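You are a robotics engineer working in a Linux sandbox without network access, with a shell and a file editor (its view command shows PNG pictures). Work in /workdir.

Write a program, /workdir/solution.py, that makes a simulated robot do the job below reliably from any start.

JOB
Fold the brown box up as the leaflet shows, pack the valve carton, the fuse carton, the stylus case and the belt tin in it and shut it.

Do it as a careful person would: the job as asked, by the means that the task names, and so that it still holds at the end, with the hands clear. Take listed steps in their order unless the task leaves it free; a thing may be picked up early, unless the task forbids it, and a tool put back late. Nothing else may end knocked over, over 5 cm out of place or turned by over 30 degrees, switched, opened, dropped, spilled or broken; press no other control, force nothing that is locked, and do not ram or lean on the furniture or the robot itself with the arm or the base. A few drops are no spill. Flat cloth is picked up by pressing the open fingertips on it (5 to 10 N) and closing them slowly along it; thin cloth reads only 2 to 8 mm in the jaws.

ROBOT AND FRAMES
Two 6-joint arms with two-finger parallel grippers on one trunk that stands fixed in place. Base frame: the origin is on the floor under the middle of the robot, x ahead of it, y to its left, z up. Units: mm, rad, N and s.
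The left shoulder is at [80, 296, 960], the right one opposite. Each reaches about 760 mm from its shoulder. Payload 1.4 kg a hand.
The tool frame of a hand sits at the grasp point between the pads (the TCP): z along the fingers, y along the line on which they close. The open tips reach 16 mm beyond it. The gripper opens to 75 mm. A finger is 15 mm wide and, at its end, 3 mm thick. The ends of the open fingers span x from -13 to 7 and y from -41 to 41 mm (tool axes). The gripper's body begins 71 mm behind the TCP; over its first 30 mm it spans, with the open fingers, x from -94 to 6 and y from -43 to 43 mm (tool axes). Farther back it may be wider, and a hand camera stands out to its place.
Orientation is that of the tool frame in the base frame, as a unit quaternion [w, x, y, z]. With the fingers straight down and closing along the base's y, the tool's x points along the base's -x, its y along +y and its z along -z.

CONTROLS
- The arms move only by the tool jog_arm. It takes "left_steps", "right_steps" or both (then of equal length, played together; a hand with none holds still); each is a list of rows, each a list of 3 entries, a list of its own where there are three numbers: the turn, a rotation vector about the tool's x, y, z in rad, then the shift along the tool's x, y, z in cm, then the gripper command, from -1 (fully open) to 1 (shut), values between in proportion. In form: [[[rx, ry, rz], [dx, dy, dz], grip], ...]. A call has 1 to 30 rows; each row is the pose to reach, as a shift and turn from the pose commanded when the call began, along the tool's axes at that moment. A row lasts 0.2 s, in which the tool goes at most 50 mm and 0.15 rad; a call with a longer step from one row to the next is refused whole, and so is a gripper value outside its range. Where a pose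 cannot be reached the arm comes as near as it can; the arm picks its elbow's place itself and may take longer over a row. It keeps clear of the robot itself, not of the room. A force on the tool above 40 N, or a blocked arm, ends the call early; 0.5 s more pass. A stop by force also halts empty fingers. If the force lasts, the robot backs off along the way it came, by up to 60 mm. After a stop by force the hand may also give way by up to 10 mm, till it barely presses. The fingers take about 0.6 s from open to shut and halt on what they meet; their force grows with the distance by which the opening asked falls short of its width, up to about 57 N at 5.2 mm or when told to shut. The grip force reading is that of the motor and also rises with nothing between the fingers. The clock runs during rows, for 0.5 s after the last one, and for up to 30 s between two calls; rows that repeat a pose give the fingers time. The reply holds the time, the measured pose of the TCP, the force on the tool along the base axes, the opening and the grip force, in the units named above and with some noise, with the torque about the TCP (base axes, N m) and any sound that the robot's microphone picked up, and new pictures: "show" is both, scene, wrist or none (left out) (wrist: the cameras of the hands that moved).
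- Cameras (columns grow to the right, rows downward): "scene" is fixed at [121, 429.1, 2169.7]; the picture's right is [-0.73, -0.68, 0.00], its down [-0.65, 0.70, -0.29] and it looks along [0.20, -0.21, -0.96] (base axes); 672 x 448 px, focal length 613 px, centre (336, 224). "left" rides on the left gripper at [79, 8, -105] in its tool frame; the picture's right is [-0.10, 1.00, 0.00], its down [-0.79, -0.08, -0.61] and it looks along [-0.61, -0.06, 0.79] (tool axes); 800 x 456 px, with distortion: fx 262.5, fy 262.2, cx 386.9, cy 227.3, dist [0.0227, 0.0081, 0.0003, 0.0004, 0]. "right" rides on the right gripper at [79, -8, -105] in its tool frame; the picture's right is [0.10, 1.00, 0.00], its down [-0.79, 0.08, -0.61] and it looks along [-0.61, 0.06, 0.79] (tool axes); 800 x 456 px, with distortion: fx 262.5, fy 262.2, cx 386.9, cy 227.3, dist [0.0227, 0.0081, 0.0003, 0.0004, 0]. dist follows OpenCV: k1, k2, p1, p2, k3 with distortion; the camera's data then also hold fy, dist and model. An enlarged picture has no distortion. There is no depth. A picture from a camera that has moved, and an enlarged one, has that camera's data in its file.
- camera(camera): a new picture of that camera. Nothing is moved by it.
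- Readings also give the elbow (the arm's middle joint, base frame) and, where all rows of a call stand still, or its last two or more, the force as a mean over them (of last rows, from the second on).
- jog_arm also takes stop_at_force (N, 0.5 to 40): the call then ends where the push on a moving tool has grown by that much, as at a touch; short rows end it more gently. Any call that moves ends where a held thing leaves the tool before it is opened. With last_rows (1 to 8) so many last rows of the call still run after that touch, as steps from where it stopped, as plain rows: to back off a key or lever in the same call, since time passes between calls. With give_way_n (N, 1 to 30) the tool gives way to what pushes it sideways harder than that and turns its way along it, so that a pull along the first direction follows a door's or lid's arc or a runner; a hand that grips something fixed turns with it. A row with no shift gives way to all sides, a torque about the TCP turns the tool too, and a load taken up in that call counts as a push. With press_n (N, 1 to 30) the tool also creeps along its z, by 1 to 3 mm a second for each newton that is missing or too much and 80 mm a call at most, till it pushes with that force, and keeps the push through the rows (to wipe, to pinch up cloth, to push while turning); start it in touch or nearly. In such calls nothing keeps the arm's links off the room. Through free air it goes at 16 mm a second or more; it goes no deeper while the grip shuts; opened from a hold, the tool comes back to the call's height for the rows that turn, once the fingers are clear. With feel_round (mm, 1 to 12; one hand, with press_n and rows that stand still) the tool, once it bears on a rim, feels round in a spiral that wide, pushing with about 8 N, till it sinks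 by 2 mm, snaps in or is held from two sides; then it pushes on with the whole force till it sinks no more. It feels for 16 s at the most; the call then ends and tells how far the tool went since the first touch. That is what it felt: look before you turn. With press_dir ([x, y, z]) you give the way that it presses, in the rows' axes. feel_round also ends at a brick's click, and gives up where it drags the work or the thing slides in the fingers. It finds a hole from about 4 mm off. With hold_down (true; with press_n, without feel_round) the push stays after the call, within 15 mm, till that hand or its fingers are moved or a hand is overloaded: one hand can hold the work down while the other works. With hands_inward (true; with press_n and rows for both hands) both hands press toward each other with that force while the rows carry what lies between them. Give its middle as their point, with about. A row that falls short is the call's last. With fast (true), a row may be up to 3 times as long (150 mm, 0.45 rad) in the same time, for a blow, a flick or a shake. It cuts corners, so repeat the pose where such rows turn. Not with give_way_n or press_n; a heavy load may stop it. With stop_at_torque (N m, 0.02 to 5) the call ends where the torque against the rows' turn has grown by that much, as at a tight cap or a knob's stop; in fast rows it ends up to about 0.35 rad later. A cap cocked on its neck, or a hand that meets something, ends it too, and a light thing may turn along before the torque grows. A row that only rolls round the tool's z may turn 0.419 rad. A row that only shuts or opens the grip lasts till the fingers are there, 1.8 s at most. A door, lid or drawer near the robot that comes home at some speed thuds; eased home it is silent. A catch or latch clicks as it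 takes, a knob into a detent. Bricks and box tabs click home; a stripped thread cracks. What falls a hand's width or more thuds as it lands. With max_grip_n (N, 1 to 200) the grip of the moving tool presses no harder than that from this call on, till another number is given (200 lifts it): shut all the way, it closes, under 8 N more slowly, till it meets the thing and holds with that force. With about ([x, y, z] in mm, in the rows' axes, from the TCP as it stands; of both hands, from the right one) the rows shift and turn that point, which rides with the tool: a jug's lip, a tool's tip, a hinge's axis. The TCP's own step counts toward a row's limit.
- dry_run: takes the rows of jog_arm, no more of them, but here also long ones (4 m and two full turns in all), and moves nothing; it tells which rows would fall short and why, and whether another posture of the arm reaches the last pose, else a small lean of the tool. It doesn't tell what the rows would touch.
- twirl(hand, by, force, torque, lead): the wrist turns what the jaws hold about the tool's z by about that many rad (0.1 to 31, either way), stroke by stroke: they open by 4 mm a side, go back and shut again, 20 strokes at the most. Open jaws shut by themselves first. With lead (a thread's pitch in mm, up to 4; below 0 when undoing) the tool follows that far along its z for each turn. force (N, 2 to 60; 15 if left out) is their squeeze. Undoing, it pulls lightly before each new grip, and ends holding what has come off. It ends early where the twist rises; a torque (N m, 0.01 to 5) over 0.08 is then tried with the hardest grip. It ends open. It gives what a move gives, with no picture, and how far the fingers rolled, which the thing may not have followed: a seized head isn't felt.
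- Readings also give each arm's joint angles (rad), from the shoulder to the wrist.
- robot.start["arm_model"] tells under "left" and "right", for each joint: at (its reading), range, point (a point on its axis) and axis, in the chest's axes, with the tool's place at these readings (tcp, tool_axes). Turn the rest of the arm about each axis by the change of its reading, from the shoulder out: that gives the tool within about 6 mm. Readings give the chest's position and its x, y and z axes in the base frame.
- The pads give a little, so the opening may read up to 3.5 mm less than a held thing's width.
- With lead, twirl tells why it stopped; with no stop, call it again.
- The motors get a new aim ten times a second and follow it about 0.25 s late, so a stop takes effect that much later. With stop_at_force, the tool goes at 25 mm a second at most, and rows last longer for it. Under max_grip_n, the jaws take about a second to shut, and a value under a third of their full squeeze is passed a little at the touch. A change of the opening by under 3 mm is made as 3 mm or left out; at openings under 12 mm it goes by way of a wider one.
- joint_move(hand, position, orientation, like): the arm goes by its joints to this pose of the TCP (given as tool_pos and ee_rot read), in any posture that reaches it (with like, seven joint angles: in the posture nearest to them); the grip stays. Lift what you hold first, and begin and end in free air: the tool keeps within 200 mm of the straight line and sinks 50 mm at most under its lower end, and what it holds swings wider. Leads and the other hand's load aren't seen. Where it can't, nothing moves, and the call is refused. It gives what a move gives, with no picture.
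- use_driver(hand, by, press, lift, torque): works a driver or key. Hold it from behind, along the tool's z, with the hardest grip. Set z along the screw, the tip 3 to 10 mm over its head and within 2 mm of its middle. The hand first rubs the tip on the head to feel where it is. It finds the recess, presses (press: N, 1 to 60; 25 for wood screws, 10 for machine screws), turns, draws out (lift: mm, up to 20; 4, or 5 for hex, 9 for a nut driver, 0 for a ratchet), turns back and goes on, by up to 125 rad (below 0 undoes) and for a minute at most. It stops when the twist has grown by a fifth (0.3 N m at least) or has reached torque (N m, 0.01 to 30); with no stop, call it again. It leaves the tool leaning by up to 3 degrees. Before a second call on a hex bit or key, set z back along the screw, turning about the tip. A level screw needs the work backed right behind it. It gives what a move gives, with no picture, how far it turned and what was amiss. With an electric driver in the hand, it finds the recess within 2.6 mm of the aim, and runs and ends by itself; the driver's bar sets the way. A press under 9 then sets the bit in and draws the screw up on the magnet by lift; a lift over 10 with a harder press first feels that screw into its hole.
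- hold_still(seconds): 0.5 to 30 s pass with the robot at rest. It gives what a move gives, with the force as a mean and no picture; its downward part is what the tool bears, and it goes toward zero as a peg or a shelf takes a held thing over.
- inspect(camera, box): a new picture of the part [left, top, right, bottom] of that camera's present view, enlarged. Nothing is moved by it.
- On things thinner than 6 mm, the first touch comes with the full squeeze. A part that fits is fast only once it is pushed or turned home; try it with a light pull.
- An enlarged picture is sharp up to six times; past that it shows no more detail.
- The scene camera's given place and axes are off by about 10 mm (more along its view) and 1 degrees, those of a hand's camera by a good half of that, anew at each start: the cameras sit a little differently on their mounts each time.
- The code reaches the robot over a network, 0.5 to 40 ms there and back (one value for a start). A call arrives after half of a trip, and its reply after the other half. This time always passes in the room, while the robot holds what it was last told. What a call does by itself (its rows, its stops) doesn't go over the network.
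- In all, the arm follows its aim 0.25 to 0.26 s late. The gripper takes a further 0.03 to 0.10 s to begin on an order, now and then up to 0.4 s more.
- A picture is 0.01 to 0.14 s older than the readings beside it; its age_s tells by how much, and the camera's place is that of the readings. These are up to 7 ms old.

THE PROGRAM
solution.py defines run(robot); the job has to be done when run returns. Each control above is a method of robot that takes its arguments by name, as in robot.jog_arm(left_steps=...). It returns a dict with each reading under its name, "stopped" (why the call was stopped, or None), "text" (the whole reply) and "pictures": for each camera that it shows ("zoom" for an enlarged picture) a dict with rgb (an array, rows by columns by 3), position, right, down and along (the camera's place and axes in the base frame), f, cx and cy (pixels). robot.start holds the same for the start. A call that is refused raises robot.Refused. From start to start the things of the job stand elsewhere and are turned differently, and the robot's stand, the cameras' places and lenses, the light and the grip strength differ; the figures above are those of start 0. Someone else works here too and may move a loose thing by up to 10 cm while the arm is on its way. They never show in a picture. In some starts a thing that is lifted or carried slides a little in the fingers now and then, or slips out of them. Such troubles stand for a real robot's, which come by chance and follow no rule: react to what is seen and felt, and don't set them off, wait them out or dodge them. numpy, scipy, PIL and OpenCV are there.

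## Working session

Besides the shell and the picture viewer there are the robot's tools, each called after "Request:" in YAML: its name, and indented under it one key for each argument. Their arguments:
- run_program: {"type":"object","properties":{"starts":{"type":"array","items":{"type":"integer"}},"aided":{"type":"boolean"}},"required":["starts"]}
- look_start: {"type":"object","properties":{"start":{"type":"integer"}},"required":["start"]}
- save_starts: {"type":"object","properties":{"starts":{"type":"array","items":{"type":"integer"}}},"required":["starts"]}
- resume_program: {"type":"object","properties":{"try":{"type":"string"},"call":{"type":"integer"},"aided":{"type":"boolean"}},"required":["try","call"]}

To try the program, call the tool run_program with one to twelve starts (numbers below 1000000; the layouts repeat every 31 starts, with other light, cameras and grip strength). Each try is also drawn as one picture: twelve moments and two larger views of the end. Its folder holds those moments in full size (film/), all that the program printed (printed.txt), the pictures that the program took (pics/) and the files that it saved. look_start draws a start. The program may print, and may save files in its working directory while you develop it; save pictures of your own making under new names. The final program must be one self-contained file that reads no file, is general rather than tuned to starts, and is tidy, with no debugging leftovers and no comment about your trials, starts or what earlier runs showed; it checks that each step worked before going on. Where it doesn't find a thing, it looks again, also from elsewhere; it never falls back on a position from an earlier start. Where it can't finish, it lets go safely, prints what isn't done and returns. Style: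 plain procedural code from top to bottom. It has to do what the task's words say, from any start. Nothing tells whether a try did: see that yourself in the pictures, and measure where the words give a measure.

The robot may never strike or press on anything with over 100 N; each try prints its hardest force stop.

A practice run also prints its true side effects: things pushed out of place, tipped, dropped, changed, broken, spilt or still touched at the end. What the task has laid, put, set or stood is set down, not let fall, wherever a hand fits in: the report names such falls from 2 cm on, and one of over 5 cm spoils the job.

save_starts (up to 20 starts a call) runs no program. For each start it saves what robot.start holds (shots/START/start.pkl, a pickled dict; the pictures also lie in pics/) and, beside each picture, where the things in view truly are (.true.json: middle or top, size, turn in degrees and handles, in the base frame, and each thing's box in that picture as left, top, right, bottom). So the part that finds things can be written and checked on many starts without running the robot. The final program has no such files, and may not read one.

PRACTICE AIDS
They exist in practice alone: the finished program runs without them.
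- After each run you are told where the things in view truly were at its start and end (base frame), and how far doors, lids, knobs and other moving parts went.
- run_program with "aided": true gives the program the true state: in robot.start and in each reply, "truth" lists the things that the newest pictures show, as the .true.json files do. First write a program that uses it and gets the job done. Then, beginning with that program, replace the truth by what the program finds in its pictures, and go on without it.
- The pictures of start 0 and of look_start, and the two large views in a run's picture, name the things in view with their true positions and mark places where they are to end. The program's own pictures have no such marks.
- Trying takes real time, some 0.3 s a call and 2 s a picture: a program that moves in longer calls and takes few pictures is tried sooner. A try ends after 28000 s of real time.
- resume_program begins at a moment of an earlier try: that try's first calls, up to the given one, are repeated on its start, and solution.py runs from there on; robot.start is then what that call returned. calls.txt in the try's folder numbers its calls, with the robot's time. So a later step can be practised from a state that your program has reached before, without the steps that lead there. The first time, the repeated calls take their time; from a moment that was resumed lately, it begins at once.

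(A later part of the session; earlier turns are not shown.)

```bash
cd /workdir; cat dev/y.py dev/ops2.py dev/e21.py dev/pin.py dev/e24.py
```

```text
class S: pass
KP=np.array([80,80,80,18,11,11.]);FRIC=rad([.15,.42,.42,.42,.3,.22]);Z=np.array([0,0,1.]);O=np.zeros(3)
def azv(a): return np.array([np.cos(rad(a)),np.sin(rad(a)),0])
def sin(a): return np.sin(rad(a))
def cos(a): return np.cos(rad(a))
def measured(r,h):
    w,x,y,z=r[h+'_ee_rot'];return pose(Rot.from_quat([x,y,z,w]).as_matrix(),r[h+'_tool_pos'])
def qnow(h): return np.array(S.last[h+'_joint angles'])[J]
def tipw(h): return fk(h,qnow(h)+S.dq[h])@TIP
def tipnow(h): return inv(S.B)@tipw(h)
def begin(robot):
    S.robot=robot;S.last=robot.start;S.log=[];S.n0=0;S.truth={};note(robot.start);S.scene=robot.start['pictures'].get('scene')
    S.dq={'left':rad([-1.38,1.05,-1.35,2.24,-1.02,2.19]),'right':rad([0.86,-0.22,1.08,-1.14,1.19,3.48])}
    S.B=pose(rz(8.6),[431,161.9,740]);S.cmd={h:measured(robot.start,h) for h in HANDS}
    S.aim={h:(tipw(h),75.,O,O) for h in HANDS};S.q={h:qnow(h)+S.dq[h] for h in HANDS};S.lag={h:np.zeros(6) for h in HANDS};snap()
KEEP=('B','cmd','aim','q','lag','scene','truth')
def snap(): S.log.append(pickle.loads(pickle.dumps({k:getattr(S,k) for k in KEEP}|{'r':S.last})))
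def save(): pickle.dump(S.log,open('log.pkl','wb'))
def note(r):
    for t in r.get('truth',[]): S.truth[t['name']]=t
def call(name,**k):
    r=getattr(S.robot,name)(**k);note(r)
    if 'left_tool_pos' in r:S.last=r
    if r.get('stopped'):print('  stopped:',r['stopped'])
    for kk in r:
        if 'out of reach' in kk or 'sound' in kk or 'heard' in kk: print('  ',kk,r[kk])
    snap();return r
def between(A,B,s): return pose(A[:3,:3]@rotv(s*logr(A[:3,:3].T@B[:3,:3])),A[:3,3]+s*(B[:3,3]-A[:3,3]))
def nsteps(A,B,v,w=.12): return max(1,int(np.ceil(max(np.linalg.norm(B[:3,3]-A[:3,3])/v,np.linalg.norm(logr(A[:3,:3].T@B[:3,:3]))/w))))
def W(T,gap=None,f=O,at=O,n=1,v=30):
    """waypoint in the box frame; f: force on the work, at: where it acts (tool axes, from the tips' middle)"""
    return S.B@T,gap,S.B[:3,:3]@f,np.asarray(at,float),n,v
def command(h,T,f,at):
    q,e=ik(h,T@inv(TIP))
    if e<-.03:raise RuntimeError(f'ik short {h} {e:.2f} {T[:3,3]} {deg(q)}')
    S.lag[h]=np.clip(S.lag[h]+(q-S.q[h])*FRIC/rad(.15),-FRIC,FRIC);S.q[h]=q
    d=jac(h,q,ap(T,at))[:3].T@f/1000/KP;d*=min(1,92/(1e-6+np.linalg.norm(jac(h,q,ap(T,[0,0,-16]))[:3]@d)))
    return fk(h,q-S.dq[h]+S.lag[h]+d)
def rowsof(h,ways):
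    rows=[];C=S.cmd[h]
    for T,g,f,at,n,v in ways:
        T0,g0,f0,at0=S.aim[h];g=g0 if g is None else g;n=max(n,nsteps(T0,T,v))
        for s in np.arange(1,n+1)/n:
            D=command(h,between(T0,T,s),f0+s*(f-f0),at0+s*(at-at0));m=nsteps(C,D,45,.14)
            rows+=[(between(C,D,(k+1)/m),g0+s*(g-g0)) for k in range(m)];C=D
        S.aim[h]=(T,g,f,at)
    return rows
def play(tag=None,grip=200,show=None,opts={},**ways):
    rows={h:rowsof(h,w) for h,w in ways.items()};n=max(len(r) for r in rows.values())
    for h in rows: rows[h]+=rows[h][-1:]*(n-len(rows[h]))
    for a in range(0,n,30):
        k=dict(opts,max_grip_n=grip)
        for h in rows:
            I=inv(S.cmd[h]);k[h+'_steps']=[[logr((I@T)[:3,:3]).tolist(),((I@T)[:3,3]/10).tolist(),float(np.clip(1-2*g/75,-1,1))] for T,g in rows[h][a:a+30]]
            S.cmd[h]=rows[h][a:a+30][-1][0]
        if show and a+30>=n:k['show']=show
        r=call('jog_arm',**k)
        if any('out of reach' in kk for kk in r):raise RuntimeError('short')
        if r['stopped']:
            for h in HANDS:S.cmd[h]=measured(r,h);S.aim[h]=(tipw(h),S.aim[h][1],O,O)
            S.log.pop();snap();break
    if tag is not None:
        print(f"#{len(S.log)-1+S.n0}",tag,' '.join(f"{h[0].upper()} d{S.B[:3,:3].T@(tipw(h)-S.aim[h][0])[:3,3]} F{np.round(S.B[:3,:3].T@r[h+'_contact_force']).astype(int)} g{r[h+'_finger_gap']}/{r[h+'_gripper_force']:.0f}" for h in rows),state())
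    return r
SH={'left side':'LS','right side':'RS','left front ear':'LF','left back ear':'LB','right front ear':'RF','right back ear':'RB','front wall':'FW','wall top':'WT','inner wall':'IW','back wall':'BW','lid':'LID','left lid wing':'LW','right lid wing':'RW','lid flap':'FL'}
def ang(k):
    n=[a for a,b in SH.items() if b==k][0];v=S.truth.get('brown box '+n);return v['now'] if v else 0
SEEN={}
def state():
    T={t['name']:t for t in S.last.get('truth',[])};seen=SEEN;s=''
    for k,v in SH.items():
        if 'brown box '+k in T and abs(T['brown box '+k]['now']-seen.get(v,0))>1.5:seen[v]=T['brown box '+k]['now'];s+=f" {v}{seen[v]:.0f}"
    b=T.get('brown box')
    if b:
        c=np.r_[b['centre'],b['yaw'],b['tilt']]
        if abs(c-seen.get('box',0)).max()>1.5:seen['box']=c;s+=f" box{c[0]:.0f},{c[1]:.0f},{c[2]:.0f},y{c[3]:.0f},t{c[4]:.0f}"
    return s
def zoomat(P,half,cam='scene'):
    p=S.scene;d=(S.B@np.r_[P,1])[:3]-p['position'];z=d@p['along'];u=d@p['right']/z*p['f']+p['cx'];v=d@p['down']/z*p['f']+p['cy'];s=half/z*p['f']
    H,Wd=p['rgb'].shape[:2];w=s*1.5;u=np.clip(u,w,Wd-w);v=np.clip(v,s,H-s)
    return call('inspect',camera=cam,box=[int(u-w),int(v-s),int(u+w),int(v+s)])
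def resetbox():
    b=S.truth['brown box'];c=np.array(b['centre'][:2]);S.B=pose(rz(b['yaw']),[c[0],c[1],740])@pose(np.eye(3),[0,1.9,0])
def Bp(x,y,yaw): return pose(rz(yaw),[x,y,740])
def travel(h,T,gap=None,z=90):
    A1=inv(S.B)@S.aim[h][0];A1[2,3]=max(z,A1[2,3]);T1=T.copy();T1[2,3]=max(z,T[2,3])
    A1=ease(h,A1);T1=ease(h,T1);qa=ik(h,S.B@A1@inv(TIP))[0];qb=ik(h,S.B@T1@inv(TIP))[0];n=int(abs(qa-qb).max()/.3)+1
    play(**{h:[W(A1)]+[W(inv(S.B)@fk(h,qa+(qb-qa)*k/n)@TIP,gap) for k in range(1,n+1)]+[W(T),W(T)]})
def up(T,z): return pose(np.eye(3),[0,0,z])@T
def ease(h,T):
    Tw=S.B@T;t=np.cross(Z,Tw[:3,3]-[60,300*SIDE[h],0]);t/=np.linalg.norm(t)
    for a in (0,-5,5,-10,10,-15,15,-20,20,-30,30,-40,-50):
        U=pose(rotv(t*rad(a))@Tw[:3,:3],Tw[:3,3])
        if ik(h,U@inv(TIP))[1]>.05:return inv(S.B)@U
    return T
class Flap:
    def __init__(s,key,H,out,L,cam,h='left'):
        s.key=key;s.H=np.r_[H,0];s.out=out;s.u=azv(out);s.L=L;s.cam=cam;s.h=h;s.y=np.sign(s.P(0,0,0)[:3,1]@s.u)
    def P(s,d,a,g,z=2.8): return tool(s.H+s.u*(-d+g/2*cos(a))+Z*(z+g/2*sin(a)),s.cam,a,s.out+180)
    def W(s,d,a,g,N=0,push=0,z=2.8,ask=None,share=1,**k): return W(s.P(d,a,g,z),g if ask is None else ask,-N*Z-push*s.u,[0,-s.y*g/2*share,0],**k)
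    def G(s,th,r): return tool(s.H+[0,0,1.4]+r*(Z*sin(th)+s.u*cos(th)),s.cam,th-90,s.out+180)
    def go(s,tag,ways,**k): return play(tag,**{s.h:ways},**k)
def stuck(f,d,t0,a0,a):
    """flap angle and gap when the edge, met at angle t0 with tilt a0, stays on the same spot of the finger"""
    e=-(d+f.L*cos(t0))*sin(a0)+f.L*sin(t0)*cos(a0);th=a+deg(np.arcsin(min(1,(e+d*sin(a))/f.L)));return th,d*cos(a)+f.L*cos(th-a)
def land(f,d,a,N,share=1):
    f.go(None,[f.W(d,a,75,z=12,v=15),f.W(d,a,75,z=8,n=2)])
    f.go(None,[f.W(d,a,75,z=2,n=3),f.W(d,a,75,3,z=2,n=2,share=share),f.W(d,a,75,N,n=4,share=share)])
def ratchet(f,d,t0,tilt,N=22,F=12,push=3,n=6):
    _,g=stuck(f,d,t0,-2.5,-2.5)
    f.go('close',[f.W(d,-2.5,g,N,push,ask=0,share=.5),f.W(d,-2.5,g,N,push,ask=0,share=.5,n=4)],grip=F)
    ways=[f.W(d,a,stuck(f,d,t0,-2.5,a)[1],N,push,ask=0) for a in np.linspace(-2.5,tilt,n+1)[1:]];th=stuck(f,d,t0,-2.5,tilt)[0]
    f.go(f'tilt th{th:.0f}',ways,grip=F)
    f.go('back',[f.W(d,tilt-5,75,10,n=2),f.W(d,-2.5,75,10,n=4,share=.5),f.W(d,-2.5,75,N,n=2,share=.5)]);return .57*(th-9)
def over(f,d,a0,a1,N=24,F=20,push=4,top=138):
    g1=d*sin(180-top)/sin(top-a1)-4
    f.go('over',[f.W(d,a,g,N,push*s,ask=g-4) for s,a,g in zip(np.minimum(1,np.linspace(.3,2,10)),np.minimum(a1,np.linspace(a0,a1+(a1-a0)*.5,10)),np.linspace(72,g1,10))]+[f.W(d,a1,g1,N,push,ask=g1-4,n=2)],grip=F)
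    f.go('open',[f.W(d,a1,75,12,n=5),f.W(d,a0,75,0,z=6,n=3)])
def lift(f,tilts=(16,28),F=12,N=21):
    d=min(27,75-f.L-7);travel(f.h,f.P(d,-2.5,75,30),75);land(f,d,-2.5,N,.4);t=0
    for a in tilts:t=ratchet(f,d,t,a,N,F)
    f.go(None,[f.W(d,-2.5,75,0,z=3,n=3)]);resetbox()
def face(f,t0,lam=20):
    L=f.L;a=min(18,(L*sin(t0)-1.5)/cos(lam));ax=f.u*sin(lam)+Z*cos(lam);y=-f.u*cos(lam)+Z*sin(lam)
    def at(th,g,off=O): return tool(f.H+L*(f.u*cos(th)+Z*sin(th))-a*ax+y*g/2+off,f.cam,-lam,f.out+180)
    need=lambda th:(a*cos(th+lam)+2.8)/sin(th+lam)
    f.go(None,[W(at(t0,60,f.u*14+Z*8),60,v=12),W(at(t0,60,f.u*10),60,n=2),W(at(t0,need(t0)+8),need(t0)+8,n=6)])
    f.go('shut',[W(at(th,need(th)),need(th)-3 if need(th)>11 else 0) for th in np.linspace(t0,90-lam,7)]+[W(f.G(90-lam,L-a),0),W(f.G(90-lam,L-a),0,n=2)]);return L-a
def carry(f,r,B,th=86):
    A=S.B;n=nsteps(A,B,20,.08);f.go('carry',[W(f.G(th,r),n=2)]+[W(inv(A)@between(A,B,k/n)@f.G(th,r)) for k in range(1,n+1)]);S.B=B
def fold(f,B1=None,B2=None,top=138,lam=20,**k):
    lift(f,**k);r=face(f,max(8,ang(f.key)),lam)
    if B1 is not None:carry(f,r,B1)
    for c in range(3):
        f.go('fold',[W(f.G(t,r)) for t in np.r_[np.arange(84,top,6.5),top,top]])
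        f.go(None,[W(f.G(t,r)) for t in np.r_[np.arange(top,84,-6.5),84]])
    if B2 is not None:carry(f,r,B2)
    f.go(None,[W(f.G(82,r),30),W(f.G(82,r),30,n=2)])
    f.go('off',[W(f.G(82,r+35),v=12)]);resetbox()
def hold(h,p,cam,lean=0,toward=None,N=15,gap=0):
    T=tool([*p,3.5],cam,lean,cam if toward is None else toward);travel(h,up(T,30),gap);play('hold',**{h:[W(up(T,8),v=15),W(T,n=3),W(T,f=-3*Z,n=2),W(T,f=-N*Z,n=3)]});return T
def unhold(h,T): play(**{h:[W(T,n=3),W(up(T,70))]})
def ear(h,sx,sy,side=84,top=140,times=3):
    u=np.array([sx*cos(side),0,sin(side)]);w=np.array([-sx*sin(side),0,cos(side)]);e0=np.array([0,sy,0.]);H=np.array([96.5*sx,65.8*sy,1.4]);rho=32 if sx<0 else 42
    def at(psi):
        e=e0*cos(psi)+w*sin(psi);x=e*sx;return pose(np.c_[x,np.cross(-u,x),-u],H+u*23+e*rho)
    travel(h,up(at(0),45),36);play('grip',**{h:[W(at(0),v=15),W(at(0)),W(at(0),0),W(at(0),0,n=3)]})
    for c in range(times):
        play('ear',**{h:[W(at(p)) for p in np.arange(6 if c==0 else 86,top+1,6)]+[W(at(top))]})
        play(**{h:[W(at(p)) for p in np.arange(top,79,-6)]})
    play('off',**{h:[W(at(80),30),W(at(80),30,n=2),W(up(at(80),45),v=15)]})
def roll(h='right',beta=15,x=0,show=None):
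    def T(y,z,lam,g):
        R=tool(O,180,lam,-90)[:3,:3]@ry(-beta);j=R[:,1]*np.sign(R[1,1]);return pose(R,np.array([x,y,z])-j*g/2)
    arc=lambda r,a:(-69-r*cos(a)-2*sin(a),1.4+r*sin(a)-2*cos(a))
    travel(h,T(-185,25,50,0),0)
    play('under',**{h:[W(T(-182,7,50,0),v=8),W(T(-160,7,50,0),v=5)]})
    play('wall',**{h:[W(T(*arc(r,a),lam,0)) for r,a,lam in zip(np.interp(np.arange(14),[0,4,8,13],[88,72,72,84]),np.linspace(10,92,14),np.linspace(50,25,14))]})
    top=lambda s,a:(-66+s*sin(a)-2*cos(a),50+s*cos(a)+2*sin(a))
    play('top',**{h:[W(T(*top(34,a),lam,g),g,f=np.array([0,5*max(0,cos(a)),-6*sin(a)])) for a,lam,g in zip(np.linspace(10,90,9),np.linspace(25,15,9),np.linspace(10,60,9))]})
    if show:zoomat([0,-60,20],100)
    play('down',**{h:[W(T(*top(s,a),lam,g),g,f=np.array([0,0,-8.])) for s,a,lam,g in zip(np.linspace(33,28,5),np.linspace(100,140,5),np.linspace(12,0,5),np.linspace(58,34,5))]})
    if show:zoomat([0,-60,20],100)
    play('squeeze',**{h:[W(T(-70.4+g,z,0,g),g if g>12 else 0,f=np.array([0,0,-4.])) for g,z in ((24,26),(18,24),(13,22),(10,20),(10,20),(10,20),(10,20))]})
    play('open',**{h:[W(T(-53,20,0,25),25,n=3),W(T(-53,75,0,25),v=15)]})
def fold1(f,B1=None,B2=None,top=92,lam=20,**k):
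    lift(f,**k);r=face(f,max(8,ang(f.key)),lam);e=78
    if B1 is not None:carry(f,r,B1,e)
    f.go('fold',[W(f.G(t,r)) for t in np.r_[np.arange(e+4,top,6.5),top,top]])
    f.go(None,[W(f.G(t,r)) for t in np.r_[np.arange(top,e,-6.5),e]])
    if B2 is not None:carry(f,r,B2,e)
    f.go(None,[W(f.G(e,r),30),W(f.G(e,r),30,n=2)])
    f.go('off',[W(f.G(e,r+35),v=12)]);resetbox()
def backwall(B2,top=84):
    T=rhand(np.array([0,-65.5,26]),0,0,beta=20);travel('left',up(T,42),40,z=90);play('grip',left=[W(T,v=12),W(T),W(T,0),W(T,n=3)])
    A=S.B;B=Bp(385,150,3);play('carry',left=[W(inv(A)@between(A,B,k/6)@T) for k in range(1,7)]);S.B=B
    def way(a,N):
        U=about(rx(-a),[0,69,1.4])@T;return W(U,0,-N*Z,ap(inv(U),[0,112,0]))
    play('tip',left=[way(a,min(12,a)) for a in np.r_[4:top+1:4,top]])
    play('down',left=[way(a,max(0,(a-40)/4)) for a in np.arange(top,-1,-6)])
    A=S.B;B=B2;play('carry',left=[W(inv(A)@between(A,B,k/14)@T) for k in range(1,15)]);S.B=B
    play('let',left=[W(T,n=2),W(T,30,n=3),W(up(T,45),v=15)],show='both');resetbox()
def run(robot):
    resume(robot);resetbox()
    try:
        travel('right',tool([120,-380,150],180));resetbox()
        fold1(Flap('LW',[-92.2,195],180,41,270),Bp(322,155,-22),N=20,tilts=(18,30))
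        fold1(Flap('RW',[92.2,195],0,41,270),None,None,lam=14,tilts=(20,36),N=18)
        fold1(Flap('FL',[-10,246],90,39.6,180),None,Bp(385,150,-19),lam=25,tilts=(18,30),N=20,top=112)
        backwall(Bp(350,120,-55))
    finally: save()
class Panel:
    def __init__(s,key,H,out,L,cam,slant=0,h='left'):
        s.key=key;s.H=np.r_[H,0];s.out=out;s.u=azv(out);s.L=L;s.cam=cam;s.h=h;s.slant=slant;s.y=np.sign(tool(O,cam)[:3,1]@s.u)
    def P(s,d,a,g,z=2.8):
        return tool(s.H+s.u*(-d+g/2*cos(a))+Z*(z+g/2*sin(a)),s.cam,a,s.out+180)@pose(ry(-s.slant),O)@pose(np.eye(3),[0,0,-6*abs(sin(s.slant))])
    def W(s,d,a,g,N=0,push=0,z=2.8,ask=None,share=1,**k): return W(s.P(d,a,g,z),g if ask is None else ask,-N*Z-push*s.u,[0,-s.y*g/2*share,0],**k)
    def to(s,d,u,z,N,**k): return s.W(d,deg(np.arctan2(z-2.8,u+d)),min(75,np.hypot(u+d,z-2.8)),N,**k)
    def go(s,tag,ways,**k): return play(tag,**{s.h:ways},**k)
def reland(f,d,a,N,share=.4):
    f.go(None,[f.W(d,a,75,z=7,n=2),f.W(d,a,75,z=6,n=2),f.W(d,a,75,3,z=2,n=2,share=share),f.W(d,a,75,N,n=3,share=share)])
def ratchet2(f,d,t0,tilt,N=19,F=12,push=3):
    _,g=stuck(f,d,t0,-2.5,-2.5);reland(f,d,-2.5,N)
    f.go('close',[f.W(d,-2.5,g,N,push,ask=0,share=.5),f.W(d,-2.5,g,N,push,ask=0,share=.5,n=4)],grip=F)
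    f.go('tilt',[f.W(d,a,stuck(f,d,t0,-2.5,a)[1],N,push,ask=0) for a in np.linspace(-2.5,tilt,7)[1:]],grip=F)
    f.go('back',[f.W(d,tilt-5,75,10,n=2),f.W(d,-2.5,75,5,n=4,share=.5)])
def over2(f,t0,N=19):
    d=75-6-f.L*cos(t0);reland(f,d,0,N,.7)
    f.go('over',[f.W(d,a,stuck(f,d,t0,0,a)[1]-4,N,3,n=2 if a==0 else 1) for a in (0,5,10,15,20,25,30)]+[f.W(d,a,g,N,3) for a,g in lin(6,(30,34),(stuck(f,d,t0,0,30)[1]-4,24))]+[f.W(d,34,24,N,3,n=2)])
    f.go('open',[f.W(d,30,50,12,n=3),f.W(d,18,75,8,n=3)])
def flatten(f,d=45,N=16,times=3):
    reland(f,d,16,N,1)
    arc=[(12,24),(3,27),(-6,26),(-13,22.5),(-19,18),(-24,13)]
    for c in range(times):
        f.go('crease',[f.to(d,u,z,N,push=2) for u,z in arc]+[f.to(d+3,-27,9,N,share=0),f.to(d+10,-28,6,N,share=-.5),f.to(d+10,-28,4,N+3,share=-1,n=3)])
        f.go('ease',[f.to(d+5,-27,9,N,share=0)]+[f.to(d,u,z,N*.8) for u,z in arc[::-1]]+[f.to(d,22,22,N*.8,n=2)])
    f.go('off',[f.to(d,22,22,0,n=2),f.W(d,10,75,z=55,v=15)]);resetbox()
def crease(f,tilts=(18,32)):
    d=min(27,75-f.L-7);travel(f.h,f.P(d,-2.5,75,25),75)
    for a in tilts:ratchet2(f,d,max(0,ang(f.key)),a)
    over2(f,max(20,ang(f.key)));flatten(f)
def stroke(f,t0=0,tilt=34,N=19):
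    d=min(24,75-8-f.L*cos(t0));g=d+f.L*cos(t0);reland(f,d,-2.5,N)
    f.go('close',[f.W(d,-2.5,g-4,N,2,share=.5),f.W(d,-2.5,g-4,N,3,share=.5,n=2)])
    ways=[]
    for s in np.arange(1,9)/8:
        a=-2.5+s*(tilt+2.5);dd=d-3-s*(d-9);ways.append(f.W(dd,a,stuck(f,dd,t0,-2.5,a)[1],N,3))
    f.go('stroke',ways);peek()
    f.go('back',[f.W(dd,tilt-5,75,8,n=3),f.W(d,0,75,0,z=7,n=4)]);peek()
def peek(): call('camera',camera='left');print('    ',state())
def G(s,th,r): return tool(s.H+[0,0,1.4]+r*(Z*sin(th)+s.u*cos(th)),s.cam,th-90,s.out+180)
Panel.G=G
def crease(f,lam=20,top=122):
    travel(f.h,f.P(24,-2.5,75,25),75);stroke(f);resetbox()
    if ang(f.key)<17:stroke(f,ang(f.key));resetbox()
    r=face(f,max(8,ang(f.key)),lam)
    f.go('fold',[W(f.G(t,r)) for t in np.r_[np.arange(84,top,6.5),top,top]])
    f.go(None,[W(f.G(t,r)) for t in np.r_[np.arange(top,74,-6.5),74]]+[W(f.G(74,r),30),W(f.G(74,r),n=2),W(f.G(74,r+35),v=12),W(f.P(45,16,75,45),75)]);peek();resetbox()
    flatten(f);peek()
def flat2(f,t0,d=46,N=19,push=4,times=2,rho=25):
    d0=75-6-f.L*cos(t0)-6;travel(f.h,f.P(d0,6,75,48),75,z=55)
    f.go(None,[f.W(d0,6,75,z=9,v=12),f.W(d,6,75,z=7,n=3)]);reland(f,d,6,N,1)
    for c in range(times):
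        path=[]
        for th in np.arange(t0,121,(120-t0)/8):
            a=np.interp(th,[t0,120],[6,31]);g=d*cos(a)+f.L*cos(th-a) if th-a<90 else d*sin(th)/sin(th-a)
            path.append((d,a,g))
        ways=[f.W(*p,N,push) for p in path]+[f.to(d,rho*cos(th)+1.4*sin(th),1.4+rho*sin(th)-1.4*cos(th),N,push=push) for th in (130,140,150)]
        f.go('crease',ways+[f.to(d+3,-26,9,N,share=0),f.to(d+10,-27,6,N,share=-.5),f.to(d+10,-27,4,N+2,share=-1,n=3)])
        f.go('ease',[f.to(d+5,-26,9,N,share=0)]+[f.to(d,u,z,N*.8) for u,z in ((-22,13),(-14,21),(-4,24),(8,22))]+[f.W(d,8,72,N*.6,n=3)])
        t0=max(t0,ang(f.key))
        if c<times-1:reland(f,d,6,N,1)
    f.go('off',[f.W(d,8,72,0,n=2),f.W(d,8,72,z=55,v=15)]);resetbox()
def backwall(B2,top=84):
    T=rhand(np.array([0,-65.5,26]),0,0,beta=20);travel('left',up(T,42),40,z=90);play('grip',left=[W(T,v=12),W(T),W(T,0),W(T,n=3)])
    A=S.B;B=Bp(385,150,3);play('carry',left=[W(inv(A)@between(A,B,k/6)@T) for k in range(1,7)]);S.B=B
    def way(a,N):
        U=about(rx(-a),[0,69,1.4])@T;return W(U,0,-N*Z,ap(inv(U),[0,112,0]))
    play('tip',left=[way(a,min(12,a)) for a in np.r_[4:top+1:4,top]])
    play('down',left=[way(a,max(0,(a-40)/4)) for a in np.arange(top,-1,-6)])
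    A=S.B;B=B2;play('carry',left=[W(inv(A)@between(A,B,k/14)@T) for k in range(1,15)]);S.B=B
    play('let',left=[W(T,n=2),W(T,30,n=3),W(up(T,45),v=15)],show='both');resetbox()
def run(robot):
    resume(robot);resetbox()
    try:
        flat2(Panel('LW',[-92.2,190],180,41,270),64);peek()
        backwall(Bp(400,150,-30))
    finally: save()
```

Request:
run_program:
  starts: [2]
  aided: true

```text
start 2: the program ran to its end; ended at 103 s after 37 calls; force stops 0; side effects: none; picture: runs/070_start2/film.png
truly, at the start (base frame, mm): brown box middle [432.0, 160.0, 741.0], turned 8.0 degrees; valve carton middle [302.0, -117.0, 762.0], turned -84.0 degrees; brown box inside top [432.0, 162.0, 743.0], turned 8.0 degrees; fuse carton middle [371.0, -142.0, 762.0], turned -99.0 degrees; stylus case middle [442.0, -107.0, 760.0], turned -78.0 degrees; belt tin middle [516.0, -137.0, 759.0], turned -90.0 degrees; brown box left side middle [313.0, 143.0, 741.0], turned to 0.0 degrees (shut 90.0, open 0.0); brown box left front ear middle [327.0, 49.0, 741.0], turned to -0.0 degrees (shut 90.0, open 0.0); brown box left back ear middle [300.0, 235.0, 741.0], turned to 0.0 degrees (shut 90.0, open 0.0); brown box front wall middle [446.0, 68.0, 741.0], turned to -0.0 degrees (shut 90.0, open 0.0); brown box wall top middle [449.0, 40.0, 741.0], turned to -0.0 degrees (shut 90.0, open 0.0); brown box back wall middle [419.0, 252.0, 741.0], turned to -0.0 degrees (shut 90.0, open 0.0); brown box inner wall middle [453.0, 14.0, 741.0], turned to -0.0 degrees (shut 90.0, open 0.0); brown box left lid wing middle [298.0, 327.0, 741.0], turned to 0.0 degrees (shut 90.0, open 0.0); putty tin middle [520.0, -375.0, 757.0], turned -100.0 degrees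; brown box lid middle [407.0, 339.0, 741.0], turned to -0.0 degrees (shut 90.0, open 0.0)
truly, at the end (base frame, mm): brown box middle [432.0, 160.0, 741.0], turned 8.0 degrees; valve carton middle [302.0, -117.0, 762.0], turned -84.0 degrees; brown box inside top [432.0, 162.0, 743.0], turned 8.0 degrees; fuse carton middle [371.0, -142.0, 762.0], turned -99.0 degrees; stylus case middle [442.0, -107.0, 760.0], turned -78.0 degrees; belt tin middle [516.0, -137.0, 759.0], turned -90.0 degrees; brown box left lid wing middle [298.0, 327.0, 741.0], turned to 0.0 degrees (shut 90.0, open 0.0); brown box left back ear middle [300.0, 235.0, 741.0], turned to 0.0 degrees (shut 90.0, open 0.0); brown box lid flap middle [395.0, 422.0, 741.0], turned to 0.0 degrees (shut 90.0, open 0.0); brown box lid middle [407.0, 339.0, 741.0], turned to -0.0 degrees (shut 90.0, open 0.0); brown box back wall middle [419.0, 252.0, 741.0], turned to -0.0 degrees (shut 90.0, open 0.0); brown box left side middle [313.0, 143.0, 741.0], turned to 0.0 degrees (shut 90.0, open 0.0); brown box right lid wing middle [515.0, 358.0, 741.0], turned to 0.0 degrees (shut 90.0, open 0.0); putty tin middle [520.0, -375.0, 757.0], turned -100.0 degrees; order board middle [416.0, -127.0, 745.0], turned -90.0 degrees; brown box right back ear middle [539.0, 269.0, 741.0], turned to 0.0 degrees (shut 90.0, open 0.0)
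truly, parts that move: brown box left side turns from 90 (shut) to 0 (open) degrees: 0 at the start, 0 to 0 on the way, 0 at the end; brown box left front ear turns from 90 (shut) to 0 (open) degrees: -0 at the start, -0 to -0 on the way, -0 at the end; brown box left back ear turns from 90 (shut) to 0 (open) degrees: 0 at the start, 0 to 0 on the way, 0 at the end; brown box front wall turns from 90 (shut) to 0 (open) degrees: -0 at the start, -0 to -0 on the way, -0 at the end; brown box wall top turns from 90 (shut) to 0 (open) degrees: -0 at the start, -0 to -0 on the way, -0 at the end; brown box back wall turns from 90 (shut) to 0 (open) degrees: -0 at the start, -0 to -0 on the way, -0 at the end; brown box inner wall turns from 90 (shut) to 0 (open) degrees: -0 at the start, -0 to -0 on the way, -0 at the end; brown box left lid wing turns from 90 (shut) to 0 (open) degrees: 0 at the start, 0 to 0 on the way, 0 at the end
calls 37 real 83s cpu 26s
shots 16 cost 52 [428.5 167.9   9.5] [-1.6 -0.   0.3  1.7 -0.8  2.6 -2.5 -1.3 -4.9  0.4  0.1 -0.4] [ 1.6 -0.4  0.8 -1.4  1.1  3.2  2.8 -6.8  0.8 -0.  -0.4  0.3] [-2.7 -1.4 -0.2] [-0.9  1.3 -1. ]
```

```bash
cd /workdir; ls runs/070_start2 runs/070_start2/pics | head -50; cat runs/070_start2/calls.txt | cut -c1-150 | head -50; cat dev/mock.py; cat dev/cal2.py | head -40
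```

```text
runs/070_start2:
calls.txt
film
film.png
pics
printed.txt
solution.py
survey.pkl

runs/070_start2/pics:
000_left.json
000_left.png
000_right.json
000_right.png
000_scene.json
000_scene.png
004_left.json
004_left.png
007_left.json
007_left.png
011_left.json
011_left.png
013_left.json
013_left.png
016_left.json
016_left.png
019_left.json
019_left.png
022_left.json
022_left.png
024_left.json
024_left.png
027_left.json
027_left.png
031_right.json
031_right.png
034_right.json
034_right.png
037_right.json
037_right.png
039_right.json
039_right.png
042_right.json
042_right.png
044_right.json
044_right.png
047_right.json
047_right.png
1 1.3 s joint_move
2 2.4 s joint_move
3 4.7 s jog_arm
4 4.7 s camera
5 12.6 s jog_arm
6 12.6 s camera
7 19.9 s jog_arm
8 21.0 s jog_arm
9 21.1 s camera
10 23.9 s jog_arm
11 23.9 s camera
12 29.0 s jog_arm
13 29.0 s camera
14 35.2 s jog_arm
15 35.2 s camera
16 40.5 s jog_arm
17 40.5 s camera
18 44.5 s jog_arm
19 44.5 s camera
20 51.2 s jog_arm
21 51.2 s camera
22 56.5 s jog_arm
23 60.3 s jog_arm
24 60.3 s camera
25 66.5 s jog_arm
26 66.5 s camera
27 74.2 s jog_arm
28 74.2 s camera
29 77.7 s jog_arm
30 77.7 s camera
31 84.3 s jog_arm
32 84.3 s camera
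33 88.5 s jog_arm
34 88.5 s camera
35 94.9 s jog_arm
36 94.9 s camera
37 103.3 s jog_arm
"""kinematic stand-in for the robot: catches Python and reach errors only"""
import sys,pickle,json,runpy,io,contextlib,os,numpy as np
sys.path.insert(0,'/workdir/dev');from kin import *
class Robot:
    class Refused(Exception):pass
    def __init__(s,n):
        s.start=pickle.load(open(f'/workdir/shots/{n}/start.pkl','rb'));s.start['truth']=json.load(open(f'/workdir/shots/{n}/pics/000_scene.true.json'))['things'];s.r=dict(s.start);s.n=0;s.rows=0
        s.T={h:fk(h,np.array(s.r[h+'_joint angles'])[J]) for h in HANDS}
    def jog_arm(s,**k):
        s.n+=1;s.r=dict(s.r,stopped=None)
        for h in HANDS:
            if h+'_steps' in k:
                assert len(k[h+'_steps'])<=30;r,d,g=k[h+'_steps'][-1];s.T[h]=T=s.T[h]@pose(rotv(r),np.array(d)*10);q=ik(h,T)[0];n=len(k[h+'_steps'])
                s.r[h+'_joint angles']=list(np.insert(q,2,0));s.r[h+'_tool_pos']=T[:3,3];s.r[h+'_ee_rot']=np.roll(Rot.from_matrix(T[:3,:3]).as_quat(),1);s.r[h+'_finger_gap']=(1-g)*37.5
        s.rows+=n;return s.r
    def inspect(s,**k):return s.r
    camera=hold_still=dry_run=inspect
g=runpy.run_path('/workdir/solution.py');R=Robot(int(sys.argv[1]) if len(sys.argv)>1 else 2);os.chdir('/tmp')
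g['run'].__globals__['resetbox']=lambda:None
if 'resume' in g:
    g['resume'](R);R.T={h:g['S'].cmd[h] for h in HANDS};R.start['truth']=list(g['S'].truth.values());R.r['truth']=R.start['truth']
with contextlib.redirect_stdout(io.StringIO()): g['run'](R)
print('mock ok',R.n,'calls',R.rows,'rows')
import sys;sys.path.insert(0,'/workdir/dev')
from base import *
from scipy.optimize import least_squares
np.set_printoptions(precision=2)
am,res=pickle.load(open('dev/cal.pkl','rb'))
prev={h:np.array(am[h]['at'])[J] for h in HANDS};R=[]
for h,q,M,Mt,n,e in res:
    dq=q-prev[h];prev[h]=q
    if n>90:R.append((h,q,M,Mt,np.tanh(dq/.02)))
def tw(x): return pose(rotv(np.radians(x[3:6])),x[:3])
def grav(m,q):
    F,Jm,pt=fk(m,q,True);ax=Jm[3:].T
    coms=[(pt[1]+pt[2])/2,(pt[2]+pt[3])/2,pt[3],pt[4],(F@[-44,0,-90,1])[:3]];ms=[1.47,.98,.47,.4,.7];own=[1,2,3,4,5]
    return np.array([sum(ax[j]@np.cross(c-pt[j],[0,0,-9.81*mm])/1000 for c,mm,o in zip(coms,ms,own) if o>=j) for j in range(6)])
G=[grav(am[r[0]],r[1]) for r in R]
def f(x,u1,u2,u3):
    out=[];B=pose(rz(x[2]),[432+x[0],160+x[1],0])@pose(np.eye(3),[-432,-160,0])
    for (h,q,M,Mt,sg),g in zip(R,G):
        y=x[21:].reshape(2,-1)[HANDS.index(h)]
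        P=fk(am[h],q+np.radians(y[:6]+x[3:9]*g+x[9:15]*sg+x[15:21]*np.tanh(g/.1)))@inv(fk(am[h],q))@M@tw(y[6:12]);E=B@Mt
        out+=[P[:3,3]-E[:3,3],np.degrees(logr(P[:3,:3]@E[:3,:3].T))*3]
    sig=np.r_[.4,.4,.3,[u1]*6,[u2]*6,[u3]*6,np.tile(np.r_[[2]*6,[3]*3,[.5]*3],2)]
    return np.r_[np.concatenate(out)/.7,x/sig]
for use in ((1e-3,1e-3,1e-3),(1,1e-3,1e-3),(1e-3,1,1e-3),(1e-3,1e-3,1),(1,1,1)):
    s=least_squares(f,np.zeros(45),args=use);print(use,s.x[:3],s.x[3:9],s.x[9:15],s.x[15:21]);print(s.x[21:].reshape(2,-1));r=s.fun[:6*len(R)].reshape(-1,6)*.7;print('  rms',r.std(0))
```

```bash
cd /workdir; cat dev/fw2.py dev/e15.py dev/e11.py dev/e12.py dev/lid4_ok.py
```

```text
def ev(D): return np.array([0,-cos(D),sin(D)])
def nv(D): return np.array([0,sin(D),cos(D)])
def wallpt(x,phi,wt,iw,s): return np.array([x,-69,1.4])+48*ev(phi)+7*ev(phi+wt)+s*ev(phi+wt+iw)
def lin(n,*pairs): return zip(*[np.linspace(a,b,n+1)[1:] for a,b in pairs])
def look(c='left'): call('camera',camera=c);print('    ',state())
def about(R,p): return pose(R,np.asarray(p,float)-R@p)
def sidegrip(th,y=30,r=20,slant=26,sx=-1):
    return about(ry(-sx*(th-90)),[96.5*sx,0,1.4])@tool([96.5*sx,y,1.4+r],90,slant,90)
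def rhand(c,lam,g,sg=1,beta=10):
    R=tool(O,180,lam,90)[:3,:3]@ry(-beta);return pose(R,c-sg*g/2*R[:,1])
def rtip(c,lam,g,F=O,ask=None,sg=1,**k): return W(rhand(c,lam,g,sg),g if ask is None else ask,F,[0,sg*g/2,0],**k)
def follow(h,steps,F,top,extra=lambda:{},tag=''):
    """steps: (pose, gap, contact in tool axes, push direction); the push grows till the fingertip keeps up"""
    for T,g,at,n in steps:
        for k in range(4):
            play(**{h:[W(T,g,F*n,at,n=2)]},**extra())
            lag=(ap(T,at)-ap(tipnow(h),at))@n;Jv=jac(h,S.q[h],ap(S.B@T,at))[:3].T@(S.B[:3,:3]@n)
            print(f'   {tag} F{F:.1f} lag{lag:.0f} e{ap(tipnow(h),at)-ap(T,at)}',state())
            F=float(np.clip(F+.7*lag*1000/(Jv@(Jv/KP)),0,top))
            if lag<5 or F>=top:break
    return F
def frontwall(x=5):
    T=sidegrip(80);travel('left',up(T,45),36);play('side',left=[W(T,v=12),W(T),W(T,0),W(T,n=3)])
    P=lambda y,z:np.array([x,y,z]);out=lambda c,l,F=O,g=75,**k:rtip(c,l,g,F,sg=-1,**k)
    unhold('right',inv(S.B)@S.aim['right'][0]);travel('right',rhand(P(-200,25),-50,75,-1),75)
    L=lambda N,Fy=0,**k:W(sidegrip(92),f=np.array([0,-Fy,-N]),**k)
    tilt=about(rx(-5),[0,285,0]);play('tilt',left=[W(tilt@sidegrip(68),n=5),W(tilt@sidegrip(68),n=2)],right=[out(P(-195,7),-50,n=5)])
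    play('under',right=[out(P(-125,6),-50,v=8),out(P(-103,6),-50,2*Z,v=8)])
    play('down',left=[L(0,n=5),L(18,3,n=4)],right=[out(P(-103,6),-50,5*Z,n=7)])
    wall=lambda a,r:np.array([x,-69,1.4])+r*ev(a)-1.4*nv(a)
    top=lambda a,b,c,s:wallpt(x,a,b,c,s)-1.4*nv(a+b+c)
    step=lambda c,l,g,sg,n:(rhand(c,l,g,sg),g,[0,sg*g/2,0],n)
    follow('right',[step(wall(a,35),-46,75,-1,nv(a)) for a in range(20,91,10)],6,14,tag='FW')
    play('back',right=[out(wall(a,35),-46,F*nv(a)) for a,F in lin(5,(90,45),(7,0))]+[out(P(-125,15),-46,v=10),out(P(-190,25),-48,v=15),rtip(P(-175,36),-50,10,v=15,n=3),rtip(top(30,0,0,22),-50,10,v=8)])
    F=follow('right',[step(top(a,b,b,s),l,g,1,nv(a+2*b)) for a,b,l,g,s in lin(6,(32,90),(0,6),(-50,-40),(10,50),(22,28))],1,8,tag='up')
    F=follow('right',[step(top(90,b,12,28),l,50,1,nv(102+b)) for b,l in lin(9,(0,90),(-40,-15))],4,14,tag='WT')
    call('camera',camera='right')
    F=follow('right',[step(top(90,90,c,30),-15,g,1,nv(180+c*.6)) for c,g in lin(4,(12,52),(48,32))],F,16,tag='IW')
    call('camera',camera='right')
    mid=lambda g,z,l,D,ask:W(rhand(np.array([x,-70.4+g/2,z]),l,0),ask,np.array([0,1,-D]))
    play('squeeze',right=[mid(g,z,l,7,g-2) for g,z,l in lin(4,(30,14),(22,18),(-14,-3))]+[mid(10,18,0,4,0)]*4,show='wrist')
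    play('open',right=[W(rhand(np.array([x,-65.5,18]),0,0),25,n=3),W(rhand(np.array([x,-65.5,80]),0,0),v=15)],show='wrist')
    play('off',left=[L(0,n=2),W(sidegrip(88),30,n=3),W(up(sidegrip(88),60),v=15)],show='both')
def run(robot):
    resume(robot);x=5
    P=lambda y,z:np.array([x,y,z]);top=lambda a,b,c,s:wallpt(x,a,b,c,s)-1.4*nv(a+b+c)
    step=lambda c,l,g,sg,n:(rhand(c,l,g,sg),g,[0,sg*g/2,0],n)
    L=lambda N,Fy=0,**k:W(sidegrip(92),f=np.array([0,-Fy,-N]),**k)
    try:
        F=follow('right',[step(top(90,95,c,28),-15,50,1,nv(185+c*.5)) for c in (15,25,35)],4,12,tag='IW')
        c=top(90,95,35,28)
        play('narrow',right=[rtip(c,l,g,F*nv(200)) for l,g in lin(4,(-15,-5),(50,37))])
        F=follow('right',[step(P(-34,z),-5,37,1,-Z) for z in (24,18,12,6,3)],F,16,tag='plunge')
        call('camera',camera='right')
        mid=lambda g,z,l,D,ask:W(rhand(np.array([x,-70.4+g/2,z]),l,0),ask,np.array([0,0,-D]))
        play('squeeze',right=[mid(g,4,-3,0,0) for g in (37,30,20,10,10,10,10)],show='wrist')
        play('open',right=[W(rhand(np.array([x,-65.5,10]),0,0),25,n=3),W(rhand(np.array([x,-65.5,80]),0,0),v=15)],show='wrist')
        play('off',left=[L(0,n=2),W(sidegrip(88),30,n=3),W(up(sidegrip(88),60),v=15)],show='both')
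    finally: save()
def run(robot):
    begin(robot)
    try:
        fold(Flap('LS',[-96.5,0],180,48,90),Bp(358,160,12),Bp(350,160,5),N=20)
        fold(Flap("RS",[96.5,0],0,48,90),None,Bp(388,165,-17),lam=14,tilts=(20,36),N=18)
        T=hold('right',(75,-155),180,45,-90)
        ear('left',-1,-1);travel('left',tool([0,60,90],180))
        unhold('right',T);resetbox()
        T=hold('right',(-70,-155),180,45,-90)
        ear('left',1,-1);ear('left',1,1);ear('left',-1,1)
        unhold('right',T);travel('right',tool([-60,-330,120],180));resetbox();zoomat([0,0,0],130)
        f=Flap('IW',[15,-118],-90,50,0+180);lift(f,(20,32),F=14,N=21);f.go('off',[f.W(20,0,75,z=60)])
        T=hold('left',(40,15),180,38,90,N=20)
        roll(show=1);unhold('left',T);zoomat([0,0,0],130)
    finally: save()
def run(robot):
    resume(robot)
    try:
        travel('left',tool([0,60,90],180))
        T=inv(S.B)@S.aim['right'][0];unhold('right',T);resetbox()
        T=hold('right',(0,-158),180,45,-80)
        ear('left',1,-1);ear('left',1,1);ear('left',-1,1)
        unhold('right',T);travel('right',tool([60,-330,120],180));resetbox();zoomat([0,0,0],130)
        f=Flap('IW',[15,-118],-90,50,0+180);lift(f,(20,32),F=14,N=21);f.go('off',[f.W(20,0,75,z=60)])
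        T=hold('left',(40,15),180,38,90,N=20)
        roll(show=1);unhold('left',T);zoomat([0,0,0],130)
    finally: save()
EX=np.array([1.,0,0]);EY=np.array([0,1.,0])
def el(D): return np.array([0,cos(D),sin(D)])
def nl(D): return np.array([0,-sin(D),cos(D)])
def lidp(x,bw,lid,s,d=-1.4): return np.array([x,69,1.4])+48*el(bw)+s*el(bw+lid)+d*nl(bw+lid)
def flapp(x,lid,fl,rho): return lidp(x,90,lid,129,0)+rho*el(90+lid+fl)-1.4*nl(90+lid+fl)
def peek():
    call('camera',camera='left');s=state();call('camera',camera='right');print('    ',s,state())
def onA(a,ax,roll,g=75):
    """hand with the front edge of finger A at a; axis elevation ax; roll 0: finger B to the left, camera to the front"""
    u=el(ax);j=-EX*cos(roll)+nl(ax)*sin(roll);c=nl(ax)*cos(roll)+EX*sin(roll);R=np.c_[c,np.cross(-u,c),-u]
    T=pose(R,a+j*g/2-6*c);return T,ap(inv(T),a),ap(inv(T),a+j*g)
def raiser(x,bw,lid,F,roll=0,side=0,s=74,**k):
    D=bw+lid;ax=max(82,D-35)
    a=lidp(x,bw,lid,129)-44*el(ax) if D<ax else lidp(x,bw,lid,np.interp(D,[82,110],[85,s]))
    T,A,B=onA(a,ax,roll);f=F*nl(max(D,88)+10)
    return W(T,75,f+side*EX,(A*F+B*side*1.5)/(F+side*1.5),**k)
def wallhold(side=0,N=15,x=15,**k): return W(rhand(np.array([x,-58,50.5]),-56,0,beta=0),0,np.array([-side,3.*(N>5),-N]),**k)
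def closelid(b0=34,l0=17,w0=64):
    T0=inv(S.B)@raiser(-55,b0,l0,1)[0];T0[1,3]+=16;travel('left',T0,75,z=200)
    T=inv(S.B)@wallhold()[0];travel('right',up(T,25),0);play(right=[W(up(T,8),0,n=2),W(T,n=3),wallhold(N=4,n=2)]);play('hold',right=[wallhold(n=5)])
    play('raise',left=[raiser(-55,a,b,F) for a,b,F in lin(14,(b0,90),(l0,26),(1.8,2.8))]);peek()
    play('roll',left=[raiser(-55,90,26,2.8,r) for r in (5,10,15,15)]);peek()
    xa=lambda xb,r:xb+75*cos(r)
    P=list(lin(3,(-127,-108),(15,18),(0,1.5)))+list(lin(6,(-108,-90),(18,27),(1.5,7)))+[(-90,27,7)]
    play('wing',left=[raiser(xa(xb,r),90,26,2.4,r,F) for xb,r,F in P],right=[wallhold(.7*F) for _,_,F in P]);peek()
    play('down',left=[raiser(xa(-90,27),90,b,3.2,27,7) for b in (31,36,41,46,51,55,55)]);peek()
    play('loose',left=[raiser(xa(-92,27),90,56,4.5,27,0,n=4),raiser(-32,90,56,4.5,12,n=3)],right=[wallhold(0,n=4)]);peek()
def keeper(x,lid,s,ax,roll,g,N,H=0,beta=0,**k):
    a=lidp(x-6*sin(-roll),90,lid,s);T,A,B=onA(a,ax,roll,g);T=about(rotv(T[:3,1]*rad(-beta)),a)@T;return W(T,g,np.array([0,-H,-N]),(A*N+B*H)/(N+H+1e-6),**k)
def backer(x,lid,N,H,s=50,**k):
    a=lidp(x,90,lid,s);d=np.array([x,71.5,38])-a;return keeper(x,lid,s,90+deg(np.arctan2(d[2],d[1])),-90,np.linalg.norm(d),N,H,beta=14,**k)
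def poker(x,lid,fl,F,off=O,rho=28,**k):
    p=flapp(x,lid,fl,rho);r=np.array([x,69,49.4])-p;return W(rhand(p+off,-48,0,beta=0),0,F*r/np.linalg.norm(r)-.5*Z*(F>0),**k)
def edger(x,lid,fl,F,e=12,off=O,ax=None,**k):
    """closed fingers, the outer face on the flap's free edge, the tip e beyond it"""
    ax=ax or max(100,lid+fl-90+24);p=flapp(x,lid,fl,39.6);r=np.array([x,69,49.4])-p
    return W(rhand(p+off-e*el(ax-10)-np.array([0,2.3,0]),90-ax,0,beta=0),0,F*r/np.linalg.norm(r),**k)
def horn(x,y,z,F,lean=24,D=0,**k): return W(rhand(np.array([x,y,z]),-lean,0,beta=0),0,np.array([0,F,-D]),**k)
def pusher(x,bw,lid,s,f,g=0,ax=55,**k):
    D=bw+lid;beta=np.interp(D,[50,120],[27,14]);a=lidp(x,bw,lid,s) if D>ax+10 else lidp(x,bw,lid,129)-(129-s)*el(ax+10)
    a=a+2.3*cos(np.clip(D-ax-10,0,90))*EY;T,A,B=onA(a+6*EX,ax,-90,g);T=about(rotv(T[:3,1]*rad(-beta)),a)@T;return W(T,g,f,A,**k)
def tuck(x=-10):
    resetbox();b0,l0=33,17
    T0=inv(S.B)@pusher(x,b0,l0,105,O)[0];T0[1,3]+=22;travel('left',T0,0,z=200)
    T=inv(S.B)@wallhold(x=x)[0];travel('right',up(T,25),0);play(right=[W(up(T,8),0,n=2),W(T,n=3),wallhold(N=4,x=x,n=2)]);play('hold',right=[wallhold(x=x,n=5)])
    play('raise',left=[pusher(x,a,b,s,F*nl(max(a+b,65)+10)) for a,b,s,F in lin(14,(b0,90),(l0,30),(105,76),(1.5,2.6))]);peek()
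    play('lower',left=[pusher(x,90,b,s,F*el(d),g) for b,s,F,d,g in lin(10,(30,58),(76,50),(2.6,4.2),(220,268),(0,60))]+[backer(x,58,4.2,0,n=3)]);peek();resetbox()
    T=inv(S.B)@S.aim['right'][0];play('unload',right=[W(T,n=4),W(up(T,7),n=2),W(pose(np.eye(3),[0,-55,14])@T,v=15)]);peek();resetbox()
    if 20<ang('LID')<45:return
    P=[(46,1),(54,2),(62,3),(70,3.8),(78,4.4),(86,4.8),(94,5.2)]
    def tipat(fl):
        p=flapp(x,64,fl,39.6);return p[1]-2,max(57,p[2]-14)
    play(right=[horn(x,-118,tipat(46)[1],0,n=2),horn(x,-104,tipat(46)[1],0,n=2)]);peek()
    play('tuck',left=[backer(x,60,4.2,F*.7,n=2) for _,F in P],right=[horn(x,*tipat(fl),F,D=F*.22,n=2) for fl,F in P]);peek()
    play('dip',left=[backer(x,64,5.5,4,n=7)],right=[horn(x,-49,56,5.5,n=4),horn(x,-50,42,5.5,n=3)]);peek();resetbox()
    play('in',left=[backer(x,74,10,1,n=4),backer(x,80,14,0,n=4)],right=[horn(x,-54,42,2,n=4),horn(x,-54,42,0,n=4)]);peek();resetbox()
    play('free',left=[backer(x,86,12,0,n=4)],right=[horn(x,-62,58,0,n=4),horn(x,-80,100,0,n=4)]);peek();resetbox()
    T=inv(S.B)@S.aim['left'][0];play('off',left=[W(T,n=5),W(up(T,90),v=10)]);peek();call('hold_still',seconds=15);peek()
def run(robot):
    resume(robot)
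    try: tuck()
    finally: save()
```

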